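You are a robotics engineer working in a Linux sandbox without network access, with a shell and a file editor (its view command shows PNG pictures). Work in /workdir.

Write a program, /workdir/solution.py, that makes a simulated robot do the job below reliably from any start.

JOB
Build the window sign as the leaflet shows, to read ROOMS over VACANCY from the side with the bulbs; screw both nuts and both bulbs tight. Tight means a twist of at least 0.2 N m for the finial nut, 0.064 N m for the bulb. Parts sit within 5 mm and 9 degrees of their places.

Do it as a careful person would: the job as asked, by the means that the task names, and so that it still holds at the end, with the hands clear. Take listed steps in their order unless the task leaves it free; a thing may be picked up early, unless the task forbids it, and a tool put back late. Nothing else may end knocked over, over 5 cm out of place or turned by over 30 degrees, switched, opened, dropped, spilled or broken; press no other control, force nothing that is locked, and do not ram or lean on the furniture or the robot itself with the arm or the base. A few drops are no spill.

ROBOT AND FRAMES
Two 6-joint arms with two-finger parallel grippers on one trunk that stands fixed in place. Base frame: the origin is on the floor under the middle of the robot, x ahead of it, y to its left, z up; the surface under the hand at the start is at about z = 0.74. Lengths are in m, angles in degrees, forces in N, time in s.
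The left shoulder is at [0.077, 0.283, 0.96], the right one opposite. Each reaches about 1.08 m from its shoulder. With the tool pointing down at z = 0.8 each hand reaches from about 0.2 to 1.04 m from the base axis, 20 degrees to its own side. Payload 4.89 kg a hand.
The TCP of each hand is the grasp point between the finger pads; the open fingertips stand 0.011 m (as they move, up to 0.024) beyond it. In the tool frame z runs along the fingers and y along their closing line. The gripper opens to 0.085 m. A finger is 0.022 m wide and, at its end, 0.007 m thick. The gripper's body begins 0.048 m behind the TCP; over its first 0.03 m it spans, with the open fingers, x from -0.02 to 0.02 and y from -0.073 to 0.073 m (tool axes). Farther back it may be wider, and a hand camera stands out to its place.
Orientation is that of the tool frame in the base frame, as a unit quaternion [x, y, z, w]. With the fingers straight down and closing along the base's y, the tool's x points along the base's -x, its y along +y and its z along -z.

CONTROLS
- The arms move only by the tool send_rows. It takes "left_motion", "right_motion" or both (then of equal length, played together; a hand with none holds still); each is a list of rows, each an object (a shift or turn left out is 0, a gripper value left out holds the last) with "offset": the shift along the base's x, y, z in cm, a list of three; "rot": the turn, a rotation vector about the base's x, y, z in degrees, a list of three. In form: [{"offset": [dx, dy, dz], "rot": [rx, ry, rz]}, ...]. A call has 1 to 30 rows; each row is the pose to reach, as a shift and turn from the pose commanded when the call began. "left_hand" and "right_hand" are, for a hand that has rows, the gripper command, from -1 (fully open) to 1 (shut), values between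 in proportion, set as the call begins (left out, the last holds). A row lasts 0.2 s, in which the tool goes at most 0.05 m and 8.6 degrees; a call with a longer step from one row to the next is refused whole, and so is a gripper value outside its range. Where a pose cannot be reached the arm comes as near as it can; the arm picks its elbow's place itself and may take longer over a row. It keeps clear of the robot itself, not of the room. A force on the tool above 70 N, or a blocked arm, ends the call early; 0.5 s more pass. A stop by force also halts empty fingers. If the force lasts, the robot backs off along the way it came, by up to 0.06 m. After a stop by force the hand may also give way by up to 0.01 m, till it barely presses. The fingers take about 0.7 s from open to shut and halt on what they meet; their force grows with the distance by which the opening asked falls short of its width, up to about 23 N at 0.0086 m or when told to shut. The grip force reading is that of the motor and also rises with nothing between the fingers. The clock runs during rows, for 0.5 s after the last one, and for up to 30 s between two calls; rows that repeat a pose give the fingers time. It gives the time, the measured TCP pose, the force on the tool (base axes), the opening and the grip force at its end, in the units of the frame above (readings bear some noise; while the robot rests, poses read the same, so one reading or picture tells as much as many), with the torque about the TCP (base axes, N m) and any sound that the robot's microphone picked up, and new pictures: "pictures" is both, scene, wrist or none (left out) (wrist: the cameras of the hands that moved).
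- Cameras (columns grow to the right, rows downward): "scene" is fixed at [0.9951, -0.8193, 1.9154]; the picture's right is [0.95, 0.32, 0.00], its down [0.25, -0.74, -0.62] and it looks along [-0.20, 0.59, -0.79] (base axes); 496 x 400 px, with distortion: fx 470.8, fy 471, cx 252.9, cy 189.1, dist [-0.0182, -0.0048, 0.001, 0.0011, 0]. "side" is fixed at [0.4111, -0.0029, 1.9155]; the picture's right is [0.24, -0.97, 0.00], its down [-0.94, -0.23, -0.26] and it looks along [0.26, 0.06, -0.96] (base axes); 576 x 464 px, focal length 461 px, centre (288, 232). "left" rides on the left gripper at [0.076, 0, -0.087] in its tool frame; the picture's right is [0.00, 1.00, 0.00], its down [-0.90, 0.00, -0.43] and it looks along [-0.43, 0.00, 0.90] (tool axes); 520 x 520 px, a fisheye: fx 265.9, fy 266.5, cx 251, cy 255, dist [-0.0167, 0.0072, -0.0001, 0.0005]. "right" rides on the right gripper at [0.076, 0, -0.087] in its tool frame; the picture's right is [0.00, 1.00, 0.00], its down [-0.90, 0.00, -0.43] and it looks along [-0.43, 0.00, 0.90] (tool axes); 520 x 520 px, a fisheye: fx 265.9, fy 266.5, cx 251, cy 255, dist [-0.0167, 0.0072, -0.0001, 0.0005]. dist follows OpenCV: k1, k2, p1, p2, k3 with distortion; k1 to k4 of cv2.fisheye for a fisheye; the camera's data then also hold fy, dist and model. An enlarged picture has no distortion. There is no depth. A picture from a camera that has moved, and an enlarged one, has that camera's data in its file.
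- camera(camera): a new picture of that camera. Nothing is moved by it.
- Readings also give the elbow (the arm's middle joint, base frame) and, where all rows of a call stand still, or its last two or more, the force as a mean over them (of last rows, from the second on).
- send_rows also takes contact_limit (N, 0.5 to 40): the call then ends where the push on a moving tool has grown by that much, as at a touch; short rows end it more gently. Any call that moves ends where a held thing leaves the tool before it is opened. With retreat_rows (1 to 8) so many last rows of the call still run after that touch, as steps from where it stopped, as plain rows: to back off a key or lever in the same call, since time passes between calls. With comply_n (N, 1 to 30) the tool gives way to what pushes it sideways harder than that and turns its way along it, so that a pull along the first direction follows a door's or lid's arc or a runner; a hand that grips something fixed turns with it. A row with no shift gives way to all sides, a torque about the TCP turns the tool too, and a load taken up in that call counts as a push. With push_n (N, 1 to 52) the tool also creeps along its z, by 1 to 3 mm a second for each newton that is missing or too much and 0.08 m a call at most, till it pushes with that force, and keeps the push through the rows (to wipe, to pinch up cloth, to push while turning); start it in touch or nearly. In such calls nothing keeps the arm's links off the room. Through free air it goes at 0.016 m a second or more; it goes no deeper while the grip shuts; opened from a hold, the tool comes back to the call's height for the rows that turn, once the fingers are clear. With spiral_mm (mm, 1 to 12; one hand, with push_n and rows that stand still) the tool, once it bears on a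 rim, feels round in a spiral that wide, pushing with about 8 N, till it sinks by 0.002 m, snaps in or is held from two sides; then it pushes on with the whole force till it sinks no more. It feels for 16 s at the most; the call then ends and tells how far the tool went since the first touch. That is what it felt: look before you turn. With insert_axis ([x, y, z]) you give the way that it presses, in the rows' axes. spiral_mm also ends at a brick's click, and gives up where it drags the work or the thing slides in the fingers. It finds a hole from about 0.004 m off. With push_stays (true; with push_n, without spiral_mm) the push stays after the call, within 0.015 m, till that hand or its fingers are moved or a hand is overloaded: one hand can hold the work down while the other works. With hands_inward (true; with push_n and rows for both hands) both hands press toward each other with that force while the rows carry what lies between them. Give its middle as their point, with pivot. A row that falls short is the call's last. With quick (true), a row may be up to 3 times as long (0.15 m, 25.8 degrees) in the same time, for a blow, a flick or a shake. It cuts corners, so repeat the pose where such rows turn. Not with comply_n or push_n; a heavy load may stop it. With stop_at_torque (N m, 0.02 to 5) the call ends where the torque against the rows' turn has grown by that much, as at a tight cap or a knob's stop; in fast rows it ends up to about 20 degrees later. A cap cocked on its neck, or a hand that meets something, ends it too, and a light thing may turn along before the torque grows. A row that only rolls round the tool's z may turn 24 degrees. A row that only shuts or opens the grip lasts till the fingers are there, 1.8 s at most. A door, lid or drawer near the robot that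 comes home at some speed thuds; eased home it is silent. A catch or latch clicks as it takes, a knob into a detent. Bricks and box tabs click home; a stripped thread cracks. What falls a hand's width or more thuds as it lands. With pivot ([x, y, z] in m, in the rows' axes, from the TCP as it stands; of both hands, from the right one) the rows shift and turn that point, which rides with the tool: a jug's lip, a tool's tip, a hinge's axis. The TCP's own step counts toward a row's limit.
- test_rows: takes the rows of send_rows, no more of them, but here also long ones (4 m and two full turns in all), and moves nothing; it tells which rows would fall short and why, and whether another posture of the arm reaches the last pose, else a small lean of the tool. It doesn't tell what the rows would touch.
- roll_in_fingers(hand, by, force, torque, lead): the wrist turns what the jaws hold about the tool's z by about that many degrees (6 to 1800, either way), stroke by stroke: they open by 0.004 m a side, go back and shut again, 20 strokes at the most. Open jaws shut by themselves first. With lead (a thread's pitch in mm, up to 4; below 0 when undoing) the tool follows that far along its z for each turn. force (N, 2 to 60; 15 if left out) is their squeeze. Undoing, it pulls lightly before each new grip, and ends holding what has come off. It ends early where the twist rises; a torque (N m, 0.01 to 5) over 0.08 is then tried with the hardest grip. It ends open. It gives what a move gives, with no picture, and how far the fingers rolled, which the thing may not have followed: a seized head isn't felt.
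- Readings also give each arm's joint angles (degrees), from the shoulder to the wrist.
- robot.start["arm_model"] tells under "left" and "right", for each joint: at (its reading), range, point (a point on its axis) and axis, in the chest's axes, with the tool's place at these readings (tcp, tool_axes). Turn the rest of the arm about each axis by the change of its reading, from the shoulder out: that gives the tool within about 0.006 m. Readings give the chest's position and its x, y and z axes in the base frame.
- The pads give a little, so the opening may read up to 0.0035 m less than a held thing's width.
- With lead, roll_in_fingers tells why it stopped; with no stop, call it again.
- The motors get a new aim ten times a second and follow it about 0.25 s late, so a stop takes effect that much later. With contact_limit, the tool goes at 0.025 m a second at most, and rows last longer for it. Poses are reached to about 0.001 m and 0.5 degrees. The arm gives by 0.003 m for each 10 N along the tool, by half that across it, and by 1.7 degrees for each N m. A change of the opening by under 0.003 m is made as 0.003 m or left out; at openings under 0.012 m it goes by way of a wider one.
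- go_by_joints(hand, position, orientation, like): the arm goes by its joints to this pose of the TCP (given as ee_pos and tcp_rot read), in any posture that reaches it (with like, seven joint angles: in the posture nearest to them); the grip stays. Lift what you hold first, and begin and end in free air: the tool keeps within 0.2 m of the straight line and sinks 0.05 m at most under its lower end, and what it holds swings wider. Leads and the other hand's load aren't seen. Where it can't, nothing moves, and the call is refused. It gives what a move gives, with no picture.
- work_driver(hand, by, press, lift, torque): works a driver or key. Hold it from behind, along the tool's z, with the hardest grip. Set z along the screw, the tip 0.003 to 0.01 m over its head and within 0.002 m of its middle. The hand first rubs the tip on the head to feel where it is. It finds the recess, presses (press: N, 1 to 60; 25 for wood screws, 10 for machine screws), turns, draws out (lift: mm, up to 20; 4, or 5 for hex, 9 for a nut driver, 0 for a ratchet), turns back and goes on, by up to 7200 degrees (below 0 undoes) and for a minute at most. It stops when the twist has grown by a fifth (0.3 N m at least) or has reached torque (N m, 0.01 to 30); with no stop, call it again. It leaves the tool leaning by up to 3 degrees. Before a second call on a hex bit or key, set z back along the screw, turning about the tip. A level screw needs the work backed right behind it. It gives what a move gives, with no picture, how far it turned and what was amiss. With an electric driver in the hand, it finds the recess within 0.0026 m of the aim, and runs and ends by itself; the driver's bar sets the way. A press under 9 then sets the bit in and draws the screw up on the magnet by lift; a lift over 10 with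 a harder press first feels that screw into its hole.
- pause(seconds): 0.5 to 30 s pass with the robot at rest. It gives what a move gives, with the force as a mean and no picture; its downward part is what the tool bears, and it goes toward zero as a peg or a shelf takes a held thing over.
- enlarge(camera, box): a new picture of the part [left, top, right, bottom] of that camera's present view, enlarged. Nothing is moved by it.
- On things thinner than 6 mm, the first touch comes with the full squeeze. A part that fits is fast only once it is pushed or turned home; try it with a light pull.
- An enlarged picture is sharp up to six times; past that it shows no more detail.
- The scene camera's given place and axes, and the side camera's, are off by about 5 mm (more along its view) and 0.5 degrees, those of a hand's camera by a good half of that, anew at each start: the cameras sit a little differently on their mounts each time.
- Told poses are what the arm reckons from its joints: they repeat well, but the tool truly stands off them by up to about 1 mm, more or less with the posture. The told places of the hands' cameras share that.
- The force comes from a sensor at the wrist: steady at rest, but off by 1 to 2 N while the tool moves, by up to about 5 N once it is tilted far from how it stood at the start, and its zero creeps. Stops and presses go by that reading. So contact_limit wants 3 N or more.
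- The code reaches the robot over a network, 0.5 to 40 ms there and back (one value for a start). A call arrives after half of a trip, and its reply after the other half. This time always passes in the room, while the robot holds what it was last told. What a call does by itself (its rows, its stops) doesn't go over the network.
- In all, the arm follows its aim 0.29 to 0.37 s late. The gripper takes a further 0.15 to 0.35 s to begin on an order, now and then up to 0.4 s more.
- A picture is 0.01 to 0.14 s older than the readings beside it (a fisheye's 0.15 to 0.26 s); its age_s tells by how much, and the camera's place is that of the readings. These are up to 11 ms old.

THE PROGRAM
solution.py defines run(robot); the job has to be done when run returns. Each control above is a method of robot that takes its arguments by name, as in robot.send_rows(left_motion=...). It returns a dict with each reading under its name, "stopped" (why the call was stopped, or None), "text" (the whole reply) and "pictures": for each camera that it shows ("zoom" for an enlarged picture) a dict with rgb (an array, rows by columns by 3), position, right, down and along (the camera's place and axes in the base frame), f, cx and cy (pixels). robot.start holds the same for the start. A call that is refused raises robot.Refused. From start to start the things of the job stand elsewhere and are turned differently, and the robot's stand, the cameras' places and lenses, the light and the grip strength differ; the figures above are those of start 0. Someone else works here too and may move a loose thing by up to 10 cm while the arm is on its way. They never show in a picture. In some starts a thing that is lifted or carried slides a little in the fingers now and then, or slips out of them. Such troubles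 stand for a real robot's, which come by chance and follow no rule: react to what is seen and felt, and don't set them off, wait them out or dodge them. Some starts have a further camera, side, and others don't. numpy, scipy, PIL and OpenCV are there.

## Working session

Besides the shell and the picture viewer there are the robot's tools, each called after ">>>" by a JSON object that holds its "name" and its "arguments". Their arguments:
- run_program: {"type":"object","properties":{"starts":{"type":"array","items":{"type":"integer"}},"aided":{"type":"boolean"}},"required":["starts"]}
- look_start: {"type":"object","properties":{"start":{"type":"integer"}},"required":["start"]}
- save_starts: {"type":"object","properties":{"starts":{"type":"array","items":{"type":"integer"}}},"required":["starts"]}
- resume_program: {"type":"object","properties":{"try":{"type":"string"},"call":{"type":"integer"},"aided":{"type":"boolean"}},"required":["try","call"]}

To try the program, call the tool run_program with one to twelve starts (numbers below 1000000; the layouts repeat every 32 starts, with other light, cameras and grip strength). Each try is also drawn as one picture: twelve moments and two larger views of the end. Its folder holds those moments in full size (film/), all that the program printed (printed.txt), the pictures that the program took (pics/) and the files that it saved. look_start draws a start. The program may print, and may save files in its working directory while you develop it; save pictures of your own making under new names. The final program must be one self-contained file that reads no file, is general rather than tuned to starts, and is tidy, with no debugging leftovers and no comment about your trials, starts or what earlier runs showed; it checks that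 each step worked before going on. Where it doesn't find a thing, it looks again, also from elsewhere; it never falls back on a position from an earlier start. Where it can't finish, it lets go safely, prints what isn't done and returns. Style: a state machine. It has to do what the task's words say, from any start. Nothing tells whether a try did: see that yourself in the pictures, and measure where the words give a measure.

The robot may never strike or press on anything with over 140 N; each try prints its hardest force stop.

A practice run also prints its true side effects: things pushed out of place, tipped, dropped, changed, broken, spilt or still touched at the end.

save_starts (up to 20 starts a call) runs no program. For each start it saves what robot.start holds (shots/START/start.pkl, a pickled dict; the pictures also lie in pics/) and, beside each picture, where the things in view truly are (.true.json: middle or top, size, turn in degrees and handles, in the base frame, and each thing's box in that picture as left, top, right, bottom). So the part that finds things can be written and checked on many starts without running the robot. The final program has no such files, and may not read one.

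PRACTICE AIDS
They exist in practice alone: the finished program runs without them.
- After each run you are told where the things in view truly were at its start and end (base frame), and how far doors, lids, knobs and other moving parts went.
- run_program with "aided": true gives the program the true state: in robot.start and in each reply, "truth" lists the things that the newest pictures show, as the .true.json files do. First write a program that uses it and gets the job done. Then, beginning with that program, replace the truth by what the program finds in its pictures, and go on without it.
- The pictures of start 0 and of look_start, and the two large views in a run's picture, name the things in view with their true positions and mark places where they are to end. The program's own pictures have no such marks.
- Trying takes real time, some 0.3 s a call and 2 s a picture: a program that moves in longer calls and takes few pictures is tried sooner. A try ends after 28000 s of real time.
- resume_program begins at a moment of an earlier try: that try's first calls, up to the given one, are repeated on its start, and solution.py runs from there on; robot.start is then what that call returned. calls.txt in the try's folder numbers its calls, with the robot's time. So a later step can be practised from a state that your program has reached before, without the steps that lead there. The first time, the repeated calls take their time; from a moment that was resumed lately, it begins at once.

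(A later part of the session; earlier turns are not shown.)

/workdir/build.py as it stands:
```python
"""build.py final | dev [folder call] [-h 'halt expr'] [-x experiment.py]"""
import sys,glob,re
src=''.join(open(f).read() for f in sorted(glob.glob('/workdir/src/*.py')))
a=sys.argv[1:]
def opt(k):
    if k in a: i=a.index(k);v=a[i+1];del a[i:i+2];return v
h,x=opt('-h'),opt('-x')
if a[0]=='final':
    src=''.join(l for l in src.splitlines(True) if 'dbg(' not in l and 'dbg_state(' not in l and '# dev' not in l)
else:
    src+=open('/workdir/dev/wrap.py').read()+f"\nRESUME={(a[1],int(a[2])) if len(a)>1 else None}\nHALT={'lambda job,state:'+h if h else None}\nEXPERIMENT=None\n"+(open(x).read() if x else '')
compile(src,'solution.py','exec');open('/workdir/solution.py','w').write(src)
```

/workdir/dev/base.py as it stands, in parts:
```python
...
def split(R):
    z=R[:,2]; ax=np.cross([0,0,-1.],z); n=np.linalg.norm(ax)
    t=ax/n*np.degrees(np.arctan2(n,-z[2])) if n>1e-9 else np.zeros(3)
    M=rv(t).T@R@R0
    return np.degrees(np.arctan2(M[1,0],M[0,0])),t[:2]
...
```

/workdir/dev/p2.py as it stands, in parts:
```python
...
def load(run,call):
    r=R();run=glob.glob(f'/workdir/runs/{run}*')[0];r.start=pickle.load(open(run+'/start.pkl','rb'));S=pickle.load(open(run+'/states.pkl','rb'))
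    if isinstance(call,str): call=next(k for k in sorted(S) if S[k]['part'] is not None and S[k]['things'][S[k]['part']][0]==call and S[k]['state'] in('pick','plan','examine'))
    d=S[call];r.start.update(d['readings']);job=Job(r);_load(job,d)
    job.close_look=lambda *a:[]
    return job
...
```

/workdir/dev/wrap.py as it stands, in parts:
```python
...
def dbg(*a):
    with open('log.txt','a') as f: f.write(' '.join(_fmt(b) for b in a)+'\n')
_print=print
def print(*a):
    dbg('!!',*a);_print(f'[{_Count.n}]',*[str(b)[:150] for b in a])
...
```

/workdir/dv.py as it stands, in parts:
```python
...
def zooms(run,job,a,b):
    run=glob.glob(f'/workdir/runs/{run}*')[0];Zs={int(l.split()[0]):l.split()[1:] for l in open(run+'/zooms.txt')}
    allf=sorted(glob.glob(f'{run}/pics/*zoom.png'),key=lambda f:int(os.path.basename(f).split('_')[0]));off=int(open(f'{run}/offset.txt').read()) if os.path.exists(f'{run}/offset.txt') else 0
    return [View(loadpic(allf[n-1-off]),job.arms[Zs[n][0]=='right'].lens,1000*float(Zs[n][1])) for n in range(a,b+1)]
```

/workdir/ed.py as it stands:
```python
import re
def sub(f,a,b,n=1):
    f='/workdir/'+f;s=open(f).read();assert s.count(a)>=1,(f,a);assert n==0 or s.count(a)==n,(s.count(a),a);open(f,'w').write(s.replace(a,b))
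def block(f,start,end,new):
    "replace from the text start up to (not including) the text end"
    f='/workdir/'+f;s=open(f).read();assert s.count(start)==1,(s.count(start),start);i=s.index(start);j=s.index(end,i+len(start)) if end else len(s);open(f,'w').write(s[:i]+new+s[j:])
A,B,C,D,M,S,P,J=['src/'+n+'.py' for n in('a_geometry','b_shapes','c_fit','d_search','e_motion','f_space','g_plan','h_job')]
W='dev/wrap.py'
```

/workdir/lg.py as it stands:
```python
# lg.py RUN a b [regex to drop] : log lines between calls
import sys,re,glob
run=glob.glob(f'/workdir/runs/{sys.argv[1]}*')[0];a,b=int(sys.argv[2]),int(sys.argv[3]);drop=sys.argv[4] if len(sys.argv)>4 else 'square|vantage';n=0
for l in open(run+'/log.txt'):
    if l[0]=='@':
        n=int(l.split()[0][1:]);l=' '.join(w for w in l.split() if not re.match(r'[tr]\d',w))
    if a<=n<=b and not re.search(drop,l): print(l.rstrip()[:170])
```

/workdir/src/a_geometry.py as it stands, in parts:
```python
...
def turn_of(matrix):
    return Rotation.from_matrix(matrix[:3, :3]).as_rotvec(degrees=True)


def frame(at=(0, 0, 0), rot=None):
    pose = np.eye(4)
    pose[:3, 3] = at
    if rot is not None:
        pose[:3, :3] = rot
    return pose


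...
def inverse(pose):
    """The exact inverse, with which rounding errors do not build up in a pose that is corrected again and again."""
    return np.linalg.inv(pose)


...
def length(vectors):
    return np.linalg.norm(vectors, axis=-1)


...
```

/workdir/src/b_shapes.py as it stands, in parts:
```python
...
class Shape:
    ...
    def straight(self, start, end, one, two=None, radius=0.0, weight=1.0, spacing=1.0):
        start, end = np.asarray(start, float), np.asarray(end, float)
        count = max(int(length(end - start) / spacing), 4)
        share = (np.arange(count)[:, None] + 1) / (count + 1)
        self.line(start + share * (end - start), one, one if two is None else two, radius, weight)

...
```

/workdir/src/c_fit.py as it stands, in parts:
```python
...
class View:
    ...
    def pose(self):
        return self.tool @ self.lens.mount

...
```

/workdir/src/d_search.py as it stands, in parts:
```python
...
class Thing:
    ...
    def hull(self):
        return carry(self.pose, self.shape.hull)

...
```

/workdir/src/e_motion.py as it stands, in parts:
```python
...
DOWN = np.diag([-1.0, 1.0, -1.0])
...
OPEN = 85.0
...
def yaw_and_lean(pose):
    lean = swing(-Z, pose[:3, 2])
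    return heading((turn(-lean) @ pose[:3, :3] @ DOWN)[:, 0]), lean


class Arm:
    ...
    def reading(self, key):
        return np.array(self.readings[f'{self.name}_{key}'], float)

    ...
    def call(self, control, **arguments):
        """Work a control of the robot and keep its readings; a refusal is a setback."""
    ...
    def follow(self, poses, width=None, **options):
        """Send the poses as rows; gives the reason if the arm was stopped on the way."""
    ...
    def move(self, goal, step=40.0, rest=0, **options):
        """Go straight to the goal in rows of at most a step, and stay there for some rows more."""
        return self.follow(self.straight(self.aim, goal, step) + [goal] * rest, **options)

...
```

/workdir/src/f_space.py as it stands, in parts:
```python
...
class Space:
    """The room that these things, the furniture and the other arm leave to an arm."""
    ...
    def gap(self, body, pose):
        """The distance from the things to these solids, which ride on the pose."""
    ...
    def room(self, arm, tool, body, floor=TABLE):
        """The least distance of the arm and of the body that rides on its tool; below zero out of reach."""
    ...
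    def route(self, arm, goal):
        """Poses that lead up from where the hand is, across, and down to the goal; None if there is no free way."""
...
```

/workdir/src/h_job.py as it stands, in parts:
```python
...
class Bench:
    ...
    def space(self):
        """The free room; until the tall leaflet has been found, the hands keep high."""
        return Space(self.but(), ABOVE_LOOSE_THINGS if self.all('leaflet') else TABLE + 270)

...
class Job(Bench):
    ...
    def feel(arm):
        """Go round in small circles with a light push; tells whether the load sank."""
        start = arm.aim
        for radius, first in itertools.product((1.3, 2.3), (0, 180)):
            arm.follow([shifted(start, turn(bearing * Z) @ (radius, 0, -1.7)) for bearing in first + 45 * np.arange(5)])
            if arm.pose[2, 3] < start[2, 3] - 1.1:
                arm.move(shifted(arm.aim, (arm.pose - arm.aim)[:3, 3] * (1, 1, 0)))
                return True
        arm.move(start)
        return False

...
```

View /tmp/a.png

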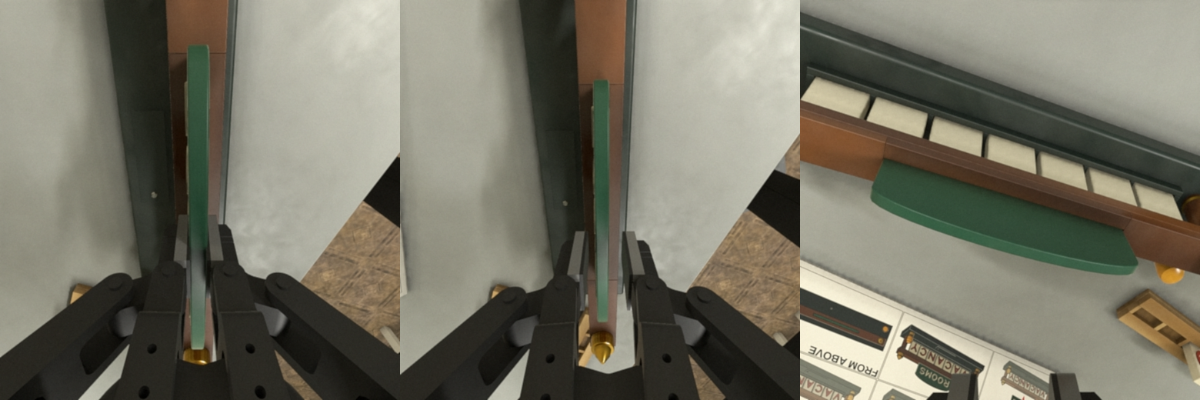

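```bash
cd /workdir && sed -n 60,98p src/f_space.py; cat src/e_motion.py | sed -n 1,154p
```

```text
            for aside, bearing in [(0, 0), *itertools.product((40, 90), (0, 45, -45, 90, -90, 180))]:
                top = shifted(lifted(up, extra), inward * way + aside * turn(bearing * Z) @ way)
                if self.room(arm, top, body, self.floor - 15) > 15 and free(up, top):
                    return top
            return None

        ups = [risen(pose) for pose in ends]
        for inward, extra in itertools.product((0, 120, 250), (20, 50, 90, 140, 200)):
            one, two = (aloft(up, extra, inward) for up in ups)
            if one is not None and two is not None and free(one, two, self.floor - 15, 15.0):
                stops = [arm.aim, ups[0], one, two, ups[1], goal]
                return [pose for a, b in zip(stops, stops[1:]) if not np.allclose(a, b) for pose in arm.straight(a, b)]
        return None

    def viewpoints(self, arm, points, toward, distance):
        """Tool poses that show the points, best first: the camera lies from them nearest to a direction."""
        centre, now = points.mean(0), yaw_and_lean(arm.aim)[0]
        probes = points[::len(points) // 24 + 1]
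        options = []
        for yaw, slant, scale in grid(np.arange(0, 360, 20), (-36, -24, -12, 0, 12, 24, 36, 48, 60), (1.0, 0.8, 1.2)):
            pose = arm.watching(centre, distance * scale, yaw, slant)
            eye, posture = carry(pose, CAMERA[:3, 3]), arm.solve(pose)
            if posture is not None and posture[0] > 20 and abs(posture[1]) < 160:
                cost = (angle(eye - centre, toward) + 0.15 * angle(pose[:3, 2], -Z) + 40 * abs(scale - 1)
                        + 0.02 * abs((yaw - now + 180) % 360 - 180) + 0.1 * max(-arm.side * eye[1] - 100, 0))
                options.append((cost, eye, pose))
        options.sort(key=lambda option: option[0])
        cover = Solids(self.solids.rows[self.solids.gaps(probes).mean(1) > 0])
        if arm.other.load:
            cover = Solids.join([cover, hand_solids(round(arm.other.width)).moved(arm.other.aim)])
        chosen = []
        for cost, eye, pose in options:
            if len(chosen) >= 3 and cost > sorted(score for score, _ in chosen)[2]:
                break
            if self.room(arm, pose, arm.body, self.floor - 15) > 20:
                chosen.append((cost + 100 * cover.hide(probes, eye).mean(), pose))
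        return sorted(chosen, key=lambda option: option[0])[:3]


# ---------------------------------------------------------------- the arms

DOWN = np.diag([-1.0, 1.0, -1.0])
UPPER_ARM, FOREARM, WRIST_OFFSET, WRIST_LINK, TOOL_LENGTH = 425.0, 392.0, 134.0, 100.0, 242.0
OPEN = 85.0


class Setback(Exception):
    """A step did not go as planned."""


def tool_rotation(yaw, lean=(0, 0, 0)):
    """The hand pointing down, turned about the vertical and then leant by a rotation vector."""
    return turn(lean) @ turn(yaw * Z) @ DOWN


def yaw_and_lean(pose):
    lean = swing(-Z, pose[:3, 2])
    return heading((turn(-lean) @ pose[:3, :3] @ DOWN)[:, 0]), lean


class Arm:
    """One arm with its gripper and camera; readings is shared by both and holds the newest reply."""

    def __init__(self, robot, name, readings):
        self.robot, self.name, self.readings = robot, name, readings
        self.side = 1 if name == 'left' else -1
        self.shoulder = 1000 * np.add(readings['chest position'], robot.start['arm_model'][name]['point'][0])
        self.fisheye, self.lens = robot.start['pictures'][name], Lens()
        self.aim, self.rest, self.other = self.pose, frame((400, 560 * self.side, 1100), DOWN), None
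        self.load, self.grasp, self.span, self.slid, self.likeness = None, None, 0.0, False, 1.0

    def reading(self, key):
        return np.array(self.readings[f'{self.name}_{key}'], float)

    @property
    def pose(self):
        return frame(1000 * self.reading('ee_pos'), Rotation.from_quat(self.reading('tcp_rot')).as_matrix())

    @property
    def width(self):
        return 1000 * float(self.reading('gripper_width'))

    @property
    def body(self):
        """The hand with what it holds, in the tool frame."""
        load = [self.load.shape.solids.moved(self.grasp)] if self.load else []
        return Solids.join([hand_solids(round(self.width))] + load)

    @property
    def holds(self):
        """Whether the fingers still have their load between them."""
        return self.width > 0.6 * self.span

    def take(self, load, tool):
        """Note a load that has just been gripped by a tool pose in the load's frame."""
        self.load, self.grasp, self.span, self.slid, self.likeness = load, inverse(tool), self.width, False, 1.0

    def balls(self):
        """Middles and radii of balls that wrap the arm where it waits: at rest, or where it is if it holds a thing."""
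        tool = self.aim if self.load else self.rest
        joints = np.vstack([carry(tool, -120 * Z), (self.solve(tool) or self.solve(self.rest))[2], self.shoulder])
        links = np.vstack([np.linspace(a, b, 6) for a, b in zip(joints, joints[1:])])
        corners = carry(tool, self.body.corners)
        held = carry(tool @ self.grasp, self.load.shape.skin[::9]) if self.load else corners[:1]
        return np.vstack([links, corners, held]), np.r_[np.full(len(links), 70), np.full(len(corners) + len(held), 30)]

    def solve(self, pose):
        """The elbow's bend, the wrist's roll and the arm's joints as points; None if out of reach."""
        wrist = pose[:3, 3] - TOOL_LENGTH * pose[:3, 2] - self.shoulder
        span = np.hypot(wrist[0], wrist[1])
        if span < 260:
            return None
        bearing = np.arctan2(wrist[1], wrist[0]) + np.arcsin(self.side * WRIST_OFFSET / span)
        out, across = np.array([np.cos(bearing), np.sin(bearing), 0]), np.array([-np.sin(bearing), np.cos(bearing), 0])
        local = np.array([out, across, Z]) @ pose[:3, :3] @ DOWN
        pitch, roll = np.arctan2(local[0, 2], local[2, 2]), np.degrees(np.arctan2(local[1, 0], local[1, 1]))
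        inner = wrist - WRIST_LINK * (np.cos(pitch) * out - np.sin(pitch) * Z)
        forearm_end = inner + self.side * WRIST_OFFSET * across
        cosine = (forearm_end @ forearm_end - UPPER_ARM ** 2 - FOREARM ** 2) / (2 * UPPER_ARM * FOREARM)
        if not -0.85 < cosine < 0.98 or abs(local[1, 2]) > 0.94 or abs(pitch) > 1.5 or abs(roll) > 170:
            return None
        bend = np.arccos(cosine)
        rise = (np.arctan2(forearm_end @ out, forearm_end[2])
                - np.arctan2(FOREARM * np.sin(bend), UPPER_ARM + FOREARM * cosine))
        elbow = UPPER_ARM * (np.sin(rise) * out + np.cos(rise) * Z)
        return np.degrees(bend), roll, self.shoulder + np.array([wrist, inner, forearm_end, elbow])

    def straight(self, start, goal, step=40.0, sweep=8.0):
        """Poses along a straight line, with the wrist turning the way that its joint allows."""
        (yaw, lean), (goal_yaw, goal_lean) = yaw_and_lean(start), yaw_and_lean(goal)
        change = (goal_yaw - yaw + 180) % 360 - 180
        ends = self.solve(start), self.solve(goal)
        if None not in ends:
            bearings = [heading(joints[2] - self.shoulder) + roll for _, roll, joints in ends]
            change += 360 * round((bearings[1] - bearings[0] - change) / 360)
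        way, tilt = goal[:3, 3] - start[:3, 3], goal_lean - lean
        count = int(max(length(way) / step, (abs(change) + length(tilt)) / sweep)) + 1
        return [frame(start[:3, 3] + way * share, tool_rotation(yaw + change * share, lean + tilt * share))
                for share in np.arange(1, count + 1) / count]

    def call(self, control, **arguments):
        """Work a control of the robot and keep its readings; a refusal is a setback."""
        try:
            reply = getattr(self.robot, control)(**arguments)
        except self.robot.Refused as refusal:
            raise Setback(str(refusal)) from refusal
        self.readings.update(reply)
        return reply

    def follow(self, poses, width=None, **options):
        """Send the poses as rows; gives the reason if the arm was stopped on the way."""
        if width is not None:
            options[f'{self.name}_hand'] = float(np.clip(1 - 2 * width / OPEN, -1, 1))
        while poses:
            part, poses = poses[:20], poses[20:]
            options[f'{self.name}_motion'] = [{'offset': ((pose[:3, 3] - self.aim[:3, 3]) / 10).tolist(),
                                               'rot': turn_of(pose @ inverse(self.aim)).tolist()} for pose in part]
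            stopped = self.call('send_rows', **options)['stopped']
            self.aim = part[-1]
            if stopped or length(self.aim[:3, 3] - self.pose[:3, 3]) > 3:
                self.aim = self.pose
                poses = poses and self.straight(self.aim, poses[0]) + poses[1:]
            if stopped:
                return stopped
        return None

    def move(self, goal, step=40.0, rest=0, **options):
        """Go straight to the goal in rows of at most a step, and stay there for some rows more."""
        return self.follow(self.straight(self.aim, goal, step) + [goal] * rest, **options)

    def grip(self, width, rows=5):
        return self.follow([self.aim] * rows, width)

    def look(self, points, margin=6.0):
        """An enlarged picture that holds the points with a margin round them."""
        camera = self.pose @ self.lens.mount
        local = carry(inverse(camera), np.reshape(points, (-1, 3)))
        off_axis = np.radians(np.minimum(angle(local, Z), 42))
        pixels = unit(local[:, :2]) * off_axis[:, None] * self.fisheye['f'] + (self.fisheye['cx'], self.fisheye['cy'])
        low, high = pixels.min(0), pixels.max(0)
        half = np.clip((high - low).max() / 2 + margin * self.fisheye['f'] / length(local).mean(), 43, 170)
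        size = np.array(self.fisheye['rgb'].shape[1::-1])
        centre = np.clip((low + high) / 2, half + 40, size - half - 40)
        box = [int(edge) for edge in np.r_[centre - half, centre + half]]
        return View(self.call('enlarge', camera=self.name, box=box)['pictures']['zoom'], self.lens, self.width)

    def watching(self, point, distance, yaw, slant, lead=12.0):
        """The tool pose whose camera sees the point from a distance, slanted off the vertical toward a heading."""
        rotation = turn(yaw * Z) @ turn((CAMERA_LEAN - lead - slant) * Y) @ DOWN
        sight = turn(yaw * Z) @ turn(-slant * Y) @ -Z
        return frame(point - distance * sight - rotation @ CAMERA[:3, 3], rotation)
```

```bash
cd /workdir/dev && cat > t10.py <<'EOF'
from p2 import *
run='042_start25';job=load(run,740);arm=job.arm
goal=zooms(run,job,221,221)[0].tool;sp=job.space();b=Space([job.part])
print(arm.name,arm.aim[:3,3],yaw_and_lean(arm.aim),goal[:3,3],yaw_and_lean(goal),job.part.hull[:,2].max(),arm.width)
way=sp.route(arm,goal)
for p in way[:12]: print(p[:3,3].round(),round(b.gap(arm.body,p),1),round(sp.room(arm,p,arm.body),1),np.round(yaw_and_lean(p)[0]))
print(len(way))
EOF
python t10.py
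```

```text
right [658.8  -5.4 945.1] (np.float64(110.77638726417379), array([-0.73,  0.36,  0.  ])) [ 590.12  -59.72 1092.14] (np.float64(40.31544233707301), array([ 14.45, -16.99,   0.  ])) 920.2555432176023 20.0
[642. -17. 950.] 5.0 5.0 111.0
[626. -28. 955.] 20.2 20.2 111.0
[623. -31. 966.] 30.0 30.0 105.0
[620. -33. 978.] 30.0 30.0 99.0
[617. -36. 989.] 30.0 30.0 93.0
[ 614.  -39. 1001.] 30.0 30.0 87.0
[ 611.  -41. 1012.] 30.0 30.0 81.0
[ 608.  -44. 1023.] 30.0 30.0 76.0
[ 605.  -47. 1035.] 30.0 30.0 70.0
[ 602.  -49. 1046.] 30.0 30.0 64.0
[ 599.  -52. 1058.] 30.0 30.0 58.0
[ 596.  -54. 1069.] 30.0 30.0 52.0
14
```

```bash
cd /workdir && sed -n 1,62p src/g_plan.py; grep -h "plan .* board" runs/0{37,38,42}*/log.txt | awk '{print $(NF-2),$(NF-1),$NF}' | sort | uniq -c
```

```text
# ---------------------------------------------------------------- ways to hold things

FINGER_ROOM, HAND_ROOM = 14.0, 4.0
HOVER, STAND_OFF, SLACK = 45.0, 120.0, 2.5

# Where the pads may close on each kind: a point, the closing line, the width there and a cost.
PINCHES = {'tile': [((0, 0, 44), Y, 13.0, 0), ((0, 0, 34), X, 40.0, 30), ((0, 0, 20), Y, 13.0, 40),
                    ((0, 0, 50), X, 40.0, 50), ((0, 0, 14), X, 40.0, 50),
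                    ((-12, 0, 32), Z, 64.0, 72), ((0, 0, 32), Z, 64.0, 60), ((12, 0, 32), Z, 64.0, 72)],
           'bulb': [((0, 0, 30), Y, 25.0, 0), ((0, 0, 6), Y, 11.6, 80)],
           'pillar': [((0, 0, 44), Y, 20.9, 0), ((0, 0, 33), Z, 66.0, 80)],
           'nut': [((0, 0, 7), Y, 26.9, 0)],
           'rail': [((x, 0, 10), line, width, abs(x) + cost) for x in (-50, 0, 50)
                    for line, width, cost in ((Y, 32.0, 0), (Z, 20.0, 40))],
           'board': [((0, 0, 54), Y, 8.0, 0), ((-48, 0, 36.5), Z, 73.0, 60), ((48, 0, 36.5), Z, 73.0, 60),
                     ((0, 0, 38), Z, 76.0, 70)],
           'foot': [((0, POST_Y, 35), Y, 23.8, 0)]}

# How far beyond such a point the fingertips may go, with a cost; and a pad in square millimetres, from its tip.
DEPTHS = {8: 0, 4: 1, 2: 4, 0: 10, -4: 20}
PAD = grid(np.arange(-10.5, 11), [0], np.arange(-29.5, 0))

Grip = collections.namedtuple('Grip', 'tool width cost')
Move = collections.namedtuple('Move', 'cost arm start grip goal')


def open_hand(width):
    return hand_solids(round(min(width + FINGER_ROOM, OPEN)))


@functools.cache
def closing_hand(width):
    """The open hand, and the core of its fingers where they are when they have shut on a width."""
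    return Solids.join([open_hand(width), Solids(hand_solids(round(width)).rows[:6]).grown(-2.5)])


def apart(hand, shape):
    return min(hand.distance(shape.hull).min(), shape.solids.distance(hand.corners).min())


@functools.cache
def grips(kind):
    """The tool poses, in the thing's frame, at which the hand fits round it and the pads bear on enough of it."""
    shape, found = SHAPES[kind], []
    for point, line, width, cost in PINCHES[kind]:
        sides = (line,) if kind in ROUND else (line, -line)
        for closing, lean, beyond in itertools.product(sides, range(0, 360, 15), DEPTHS):
            along = turn(lean * closing) @ (-Y if line is Z else -Z)
            tool = frame(point + (beyond - tip_reach(width)) * along, np.c_[np.cross(closing, along), closing, along])
            hand = open_hand(width).moved(tool)
            flank, least_area = (width / 2 - 0.7, 45) if kind in ROUND else (0, 70)
            area = np.sum(shape.solids.distance(carry(tool, PAD + (0, flank, tip_reach(width)))) < 0)
            if area > least_area and apart(hand, shape) > 1.5:
                found.append(Grip(tool, width, cost + DEPTHS[beyond]))
    return found


def twins(kind, pose):
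    """The poses in which a thing is no different from this one."""
    shape, poses = SHAPES[kind], [pose]
    if kind in ROUND:
        poses = [spun(pose, shape, (heading(pose[2]) + spin) * Z) for spin in range(0, 360, 15)]
      5 [-2.07 0 46.27]
      2 [-4 0 47.07]
     20 [0 0 46]
      1 [4 0 47.07]
```

```bash
cd /workdir && python lg.py 042_start25 700 741 'square|vantage|gone|gauge tile|gauge (left|right)' | cut -c1-150; cd dev; python - <<'EOF'
from p2 import *
run='042_start25'
for k in (726,740):
    job=load(run,k);arm=job.arm;print(arm.name,arm.aim[:3,3],arm.pose[:3,3],arm.width,job.part.pose[:3,3],job.part.hull[:,2].max())
for n in range(217,221): print(zooms(run,job,n,n)[0].tool[:3,3])
EOF
```

```text
@707 p210 choose nut
@707 p210 examine board
  refit board [894.32 -279.05 786.01] [-0.48 -1.29 -0.14] [0 -0 0.04] 0.98
  round 186.32 (78.92,80.04,188.89)
  board side -0.02 0.03
@712 p212 plan board
  plan right board 3.45 pick (-84.01,[0 -0 0]) place [659.02 -1.21 844.08] (110.90,[0.01 0.03 -0]) [0 0 46]
@712 p212 pick board
  refit board [893.84 -280.34 785.87] [0.88 0.93 -0.14] [0 -0 -0.03] 0.93
  shut 8.00 [-0.5 0.7 0.2] 43.00
  regard [-0.5 0.57 0.22] [0.06 -0.01 -0.12] 0.93 0.93 8.00
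@721 p214 deliver board
@721 p214 approach board
  regard [-0.17 0.19 0.47] [0.02 -0.16 -0.06] 0.84 0.84 8.00
  sight nut [-0.08 -0.6 0.29] -0.00 0.93 853.30
  sight rail [-0.2 -0.89 -0.13] 0.04 0.94 832.95
@726 p216 insert board
  regard [0.01 -0.08 0.54] [-0.02 -0.22 0.02] 0.93 0.93 8.00
  regard [0.02 -0.06 0.2] [-0 -0.03 -0.09] 0.83 0.83 8.00
  sight nut [-0.01 -0.01 0.3] -0.00 0.93 853.31
  sight rail [-0.34 -0.13 0.08] 0.13 0.96 833.03
  peck 0 [-0.44 -0.79 -17.1] [0.17 0.13 -0.28]
  lowered 2.94 [0.24 0.55] [0.13 0.09 -0.15] [-0.9 0.3 4.6] [-0.07 0.08 0]
  regard [-0.04 0.12 0.38] [0.01 -0.14 0.09] 0.95 0.95 8.00
  height 0.71
@740 p219 inspect board
  gauge board [0.13 0.2 -0.18] [0.04 -1.14 -0.07] 0.63
right [659.73  -2.96 944.32] [660.3  -3.  943.9] 8.0 [ 658.05 -120.43  892.93] 968.9765942565552
right [658.8  -5.4 945.1] [658.6  -5.4 945.9] 20.0 [658.89  -3.26 844.21] 920.2555432176023
[659.67  -2.75 944.51]
[659.77  -2.42 933.23]
[659.32  -3.26 916.94]
[658.34  -5.12 946.22]
```

```bash
cd /workdir && sed -n 60,100p dev/wrap.py; cat > dev/x_aim.py <<'EOF'
def EXPERIMENT(job):
    arm=job.arms[0]
    def raw(off,n=1,**kw):
        r=arm.call('send_rows',left_motion=[{'offset':[o/10*(k+1)/n for o in off]} for k in range(n)]+[{'offset':[o/10 for o in off]}]*2,**kw)
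        _print(off,arm.pose[:3,3].round(1),arm.reading('force'),r['stopped'],[l[:200] for l in r['text'].split('\n') if 'command' in l or 'short' in l])
    arm.move(frame((520,560,800),DOWN),width=0,rest=3)
    raw((0,0,-50),20,contact_limit=4)
    raw((0,0,-2));raw((0,0,-2));raw((0,0,-2));raw((0,0,-2));raw((0,0,0));raw((0,0,20),2)
    raw((0,0,100),4);raw((700,0,0),20);raw((0,0,0));raw((-100,0,0),4)
EOF
```

```text
def _load(job,d):
    job.things=[]
    for k,p,l,s,n in d['things']:
        t=Thing(k,p);t.letter,t.seat,t.setbacks=l,None if s is None else job.seats[s],n;job.things.append(t)
    for t,h in zip(job.things,d.get('homes',[])): t.home=h
    for a,h in zip(job.arms,d.get('slid',[])): a.slid,a.span,a.likeness=h if isinstance(h,tuple) else (h,a.width,1.0)
    th=lambda i:None if i is None else job.things[i]
    for s,(p,dn) in zip(job.seats,d['seats']): s.part,s.done=th(p),dn
    for a,(m,c,aim,l,g) in zip(job.arms,d['arms']): a.lens.mount,a.lens.cast,a.aim,a.load,a.grasp=m,c,aim,th(l),g
    job.arm,job.table,job.part,job.seat=job.arms[d['arm']],d['table'],th(d['part']),None if d['seat'] is None else job.seats[d['seat']]
    m=d['move'];job.move=m and Move(m[0],job.arms[m[1]],m[2],Grip(*m[3]),m[4]);job.__dict__.update(d['plain'])
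    return getattr(job,{'insert':'deliver','approach':'deliver','pick':'examine','plan':'examine','draw_out':'examine'}.get(d['state'],d['state']))
_STATES={}
class _Halt(Exception): pass
def dbg_state(job,state):
    dbg(f'@{_Count.n} p{_Count.pics} t{job.arm.readings["time_s"]:.0f} r{time.time()-_T0:.0f}',state.__name__,job.part.kind if job.part else '',job.part.letter or '' if job.part else '')
    _STATES[_Count.n]=_dump(job,state);pickle.dump(_STATES,open('states.pkl','wb'))
    if HALT and HALT(job,state.__name__): raise _Halt
_run=run
def run(robot):
    robot=_Count(robot)
    try:
        if not RESUME:
            pickle.dump(robot.start,open('start.pkl','wb'));_run(robot)
        else:
            folder,call=RESUME;d=pickle.load(open(f'/workdir/runs/{folder}/states.pkl','rb'))[call];_Count.n=call;_Count.pics=d.get('pics',0);open('offset.txt','w').write(str(_Count.pics))
            st=pickle.load(open(f'/workdir/runs/{folder}/start.pkl','rb'));pickle.dump(st,open('start.pkl','wb'))
            robot.start.update({**st,**d['readings']})
            job=Job(robot);state=_load(job,d)
            (EXPERIMENT or Job.run)(job,state);print('done',[str(s) for s in job.seats if not s.done])
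    except _Halt: print('halted')
    _print('real',round(time.time()-_T0),'calls',_Count.n,'pics',_Count.pics)
```

```bash
cd /workdir && cat > solution.py <<'EOF'
import numpy as np
def run(robot):
    def raw(off,n=1,rest=2,**kw):
        r=robot.send_rows(left_motion=[{'offset':[o/10*(k+1)/n for o in off]} for k in range(n)]+[{'offset':[o/10 for o in off]}]*rest,**kw)
        print(off,(1000*np.array(r['left_ee_pos'])).round(1),r['left_force'],r['stopped'],[l[:160] for l in r['text'].split('\n') if 'command' in l or 'short' in l])
        return 1000*np.array(r['left_ee_pos'])
    p=1000*np.array(robot.start['left_ee_pos'])
    raw((520-p[0],480-p[1],0),8,left_hand=1)
    raw((0,0,790-p[2]),10)
    raw((0,0,-40),20,contact_limit=4)
    raw((0,0,-2));raw((0,0,-2));raw((0,0,-2));raw((0,0,-2));raw((0,0,0));raw((0,0,0),left_hand=0.8);raw((0,0,20),3,0)
    raw((0,0,0));raw((0,0,200),6);raw((700,0,0),20);raw((0,0,0));raw((-100,0,0),4)
EOF
```

```text
(no output)
```

>>> {"name": "run_program", "arguments": {"starts": [16], "aided": true}}

```text
start 16: the program crashed; ended at 0 s after 1 calls; force stops 0; side effects: none; picture: runs/043_start16/film.png
truly, at the start (base frame, m): sign foot middle [0.723, -0.133, 0.803], turned -90.0 degrees; letter v tile middle [0.836, 0.163, 0.772], turned 102.0 degrees; letter a tile middle [0.795, 0.238, 0.772], turned -143.0 degrees; letter c tile middle [0.598, 0.003, 0.772], turned -135.0 degrees; letter a tile middle [0.602, -0.068, 0.772], turned 130.0 degrees; letter n tile middle [0.825, -0.031, 0.772], turned -107.0 degrees; letter c tile middle [0.66, 0.196, 0.772], turned 126.0 degrees; letter y tile middle [0.476, -0.149, 0.772], turned -68.0 degrees; top rail middle [0.533, -0.121, 0.75], turned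 -88.0 degrees; rooms board middle [0.816, -0.508, 0.786], turned -63.0 degrees; pillar middle [0.678, -0.539, 0.773], turned -129.0 degrees; pillar middle [0.644, -0.495, 0.773], turned 150.0 degrees; finial nut middle [0.905, -0.316, 0.754], turned -44.0 degrees; bulb middle [0.563, -0.443, 0.752], turned 90.0 degrees; finial nut middle [0.608, -0.305, 0.754], turned -84.0 degrees; bulb middle [0.54, -0.384, 0.752], turned -87.0 degrees
truly, at the end (base frame, m): sign foot middle [0.723, -0.133, 0.803], turned -90.0 degrees; letter v tile middle [0.836, 0.163, 0.772], turned 102.0 degrees; letter a tile middle [0.795, 0.238, 0.772], turned -143.0 degrees; letter c tile middle [0.598, 0.003, 0.772], turned -135.0 degrees; letter a tile middle [0.602, -0.068, 0.772], turned 130.0 degrees; letter n tile middle [0.825, -0.031, 0.772], turned -107.0 degrees; letter c tile middle [0.66, 0.196, 0.772], turned 126.0 degrees; letter y tile middle [0.476, -0.149, 0.772], turned -68.0 degrees; top rail middle [0.533, -0.121, 0.75], turned -88.0 degrees; rooms board middle [0.816, -0.508, 0.786], turned -63.0 degrees; pillar middle [0.678, -0.539, 0.773], turned -129.0 degrees; pillar middle [0.644, -0.495, 0.773], turned 150.0 degrees; finial nut middle [0.905, -0.316, 0.754], turned -44.0 degrees; bulb middle [0.563, -0.443, 0.752], turned 90.0 degrees; finial nut middle [0.608, -0.305, 0.754], turned -84.0 degrees; bulb middle [0.54, -0.384, 0.752], turned -87.0 degrees
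Traceback (most recent call last):
  File "solution.py", line 8, in run
    raw((520-p[0],480-p[1],0),8,left_hand=1)
    ~~~^^^^^^^^^^^^^^^^^^^^^^^^^^^^^^^^^^^^^
  File "solution.py", line 4, in raw
    r=robot.send_rows(left_motion=[{'offset':[o/10*(k+1)/n for o in off]} for k in range(n)]+[{'offset':[o/10 for o in off]}]*rest,**kw)
Refused: row 1 steps farther than a row can; nothing moved
```

```bash
cd /workdir && sed -i 's/0),8,left_hand=1)/0),20,left_hand=1)/; s/790-p\[2\]),10)/790-p[2]),20)/' solution.py && python -c "
import pickle;s=pickle.load(open('runs/042_start16/start.pkl','rb'));print(s['left_ee_pos'],s['left_tcp_rot'])"
```

```text
[0.5593, 0.033, 1.066] [0.0, 1.0, 0.0, 0.0]
```

>>> {"name": "run_program", "arguments": {"starts": [16], "aided": true}}

```text
start 16: the program ran to its end; ended at 34 s after 15 calls; force stops 0; side effects: none; picture: runs/044_start16/film.png
truly, at the start (base frame, m): sign foot middle [0.723, -0.133, 0.803], turned -90.0 degrees; letter v tile middle [0.836, 0.163, 0.772], turned 102.0 degrees; letter a tile middle [0.795, 0.238, 0.772], turned -143.0 degrees; letter c tile middle [0.598, 0.003, 0.772], turned -135.0 degrees; letter a tile middle [0.602, -0.068, 0.772], turned 130.0 degrees; letter n tile middle [0.825, -0.031, 0.772], turned -107.0 degrees; letter c tile middle [0.66, 0.196, 0.772], turned 126.0 degrees; letter y tile middle [0.476, -0.149, 0.772], turned -68.0 degrees; top rail middle [0.533, -0.121, 0.75], turned -88.0 degrees; rooms board middle [0.816, -0.508, 0.786], turned -63.0 degrees; pillar middle [0.678, -0.539, 0.773], turned -129.0 degrees; pillar middle [0.644, -0.495, 0.773], turned 150.0 degrees; finial nut middle [0.905, -0.316, 0.754], turned -44.0 degrees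; bulb middle [0.563, -0.443, 0.752], turned 90.0 degrees; finial nut middle [0.608, -0.305, 0.754], turned -84.0 degrees; bulb middle [0.54, -0.384, 0.752], turned -87.0 degrees
truly, at the end (base frame, m): sign foot middle [0.723, -0.133, 0.803], turned -90.0 degrees; letter v tile middle [0.836, 0.163, 0.772], turned 102.0 degrees; letter a tile middle [0.795, 0.238, 0.772], turned -143.0 degrees; letter c tile middle [0.598, 0.003, 0.772], turned -135.0 degrees; letter a tile middle [0.602, -0.068, 0.772], turned 130.0 degrees; letter n tile middle [0.825, -0.031, 0.772], turned -107.0 degrees; letter c tile middle [0.66, 0.196, 0.772], turned 126.0 degrees; letter y tile middle [0.476, -0.149, 0.772], turned -68.0 degrees; top rail middle [0.533, -0.121, 0.75], turned -88.0 degrees; rooms board middle [0.816, -0.508, 0.786], turned -63.0 degrees; pillar middle [0.678, -0.539, 0.773], turned -129.0 degrees; pillar middle [0.644, -0.495, 0.773], turned 150.0 degrees; finial nut middle [0.905, -0.316, 0.754], turned -44.0 degrees; bulb middle [0.563, -0.443, 0.752], turned 90.0 degrees; finial nut middle [0.608, -0.305, 0.754], turned -84.0 degrees; bulb middle [0.54, -0.384, 0.752], turned -87.0 degrees
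(np.float64(-39.30000000000007), np.float64(447.0), 0) [ 520.   480.4 1065.9] [0.0, -0.4, 0.0] None []
(0, 0, np.float64(-276.0)) [520.2 480.1 789.7] [0.2, -0.2, 0.5] None []
(0, 0, -40) [520.8 480.2 764. ] [0.1, -0.9, 0.4] stopped in row 15 (left hand): the force on the tool changed by as much as was asked; the commanded pose now lies on the row's line, as far along as the tool got ["stopped in row 15 (left hand): the force on the tool changed by as much as was asked; the commanded pose now lies on the row's line, as far along as the tool go"]
(0, 0, -2) [520.6 480.3 764. ] [0.8, -1.8, 5.4] None []
(0, 0, -2) [520.6 480.2 763.9] [-0.6, 0.8, 10.3] None []
(0, 0, -2) [520.7 480.3 763.9] [-3.4, -1.4, 16.3] None []
(0, 0, -2) [520.7 480.3 763.9] [-4.5, -1.7, 21.6] None []
(0, 0, 0) [520.7 480.3 763.9] [-4.6, -2.0, 21.3] None []
(0, 0, 0) [520.8 480.4 764.3] [-1.2, -1.3, 3.0] None []
(0, 0, 20) [520.4 480.  775.7] [0.3, -0.3, 0.0] None []
(0, 0, 0) [520.5 480.  775.7] [0.5, -0.1, -0.4] None []
(0, 0, 200) [519.6 479.6 976.2] [0.0, 0.0, -0.2] None []
(700, 0, 0) [944.6 479.7 975.1] [-0.1, 0.0, 0.1] None ['left hand out of reach, approached as far as the arm can: row 13 (row 13: joint 3 at its end (1 is at the shoulder); short by 0.031 m and 0.0 degrees)']
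(0, 0, 0) [944.6 479.7 975.1] [-0.3, -0.1, -0.1] None []
(-100, 0, 0) [844.7 479.7 975.1] [0.0, -0.1, -0.5] None []
```

```bash
cd /workdir && python - <<'EOF'
from ed import *
block(M,'    def follow(self','    def move(self','''    def follow(self, poses, width=None, **options):
        """Send the poses as rows; gives the reason if the arm was stopped on the way.

        An arm that is stopped or falls short goes on from where it is; one that gives way to a push keeps its aim.
        """
        if width is not None:
            options[f'{self.name}_hand'] = float(np.clip(1 - 2 * width / OPEN, -1, 1))
        while poses:
            part, poses = poses[:20], poses[20:]
            options[f'{self.name}_motion'] = [{'offset': ((pose[:3, 3] - self.aim[:3, 3]) / 10).tolist(),
                                               'rot': turn_of(pose @ inverse(self.aim)).tolist()} for pose in part]
            reply, self.aim = self.call('send_rows', **options), part[-1]
            give = 1.0 if 'out of reach' in reply['text'] else 3 + COMPLIANCE * length(self.reading('force'))
            if length(self.aim[:3, 3] - self.pose[:3, 3]) > 2 and not reply['stopped']: dbg('  off', self.aim[:3, 3] - self.pose[:3, 3], self.reading('force'), give)
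            if length(self.reading('force')) > 15: dbg('  force', self.reading('force'))
            if reply['stopped'] or length(self.aim[:3, 3] - self.pose[:3, 3]) > give:
                self.aim = self.pose
                poses = poses and self.straight(self.aim, poses[0]) + poses[1:]
            if reply['stopped']:
                return reply['stopped']
        return None

''')
sub(M,"OPEN = 85.0\n","OPEN = 85.0\nCOMPLIANCE = 0.4  # millimetres by which the arm gives to a newton\n")
sub(J,"""        start = arm.aim
        for radius, first""","""        start, height = arm.aim, arm.pose[2, 3]
        for radius, first""")
sub(J,"if arm.pose[2, 3] < start[2, 3] - 1.1:","if arm.pose[2, 3] < height - 1.1:")
EOF
grep -n "arm.aim = \|\.aim, .* = " src/h_job.py; python build.py dev && python dev/lint.py
```

```text
954:            arm.aim, rolled = arm.pose, rolled + max(reply['fingers rolled'], 20)
963:        arm.aim = arm.pose
unused import os
unused const _LOG
write-only attrs []
undefined {'INJECT'}
longest [(35, 'tighten'), (31, 'draw_out'), (29, 'route'), (29, 'regard'), (28, 'insert'), (25, 'find')]
no docstring ['foot_shape', 'board_shape', '_Count', '_load', 'run', 'box', '__init__', '__init__', 'layer', '__init__', '__getattr__', 'f']
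```

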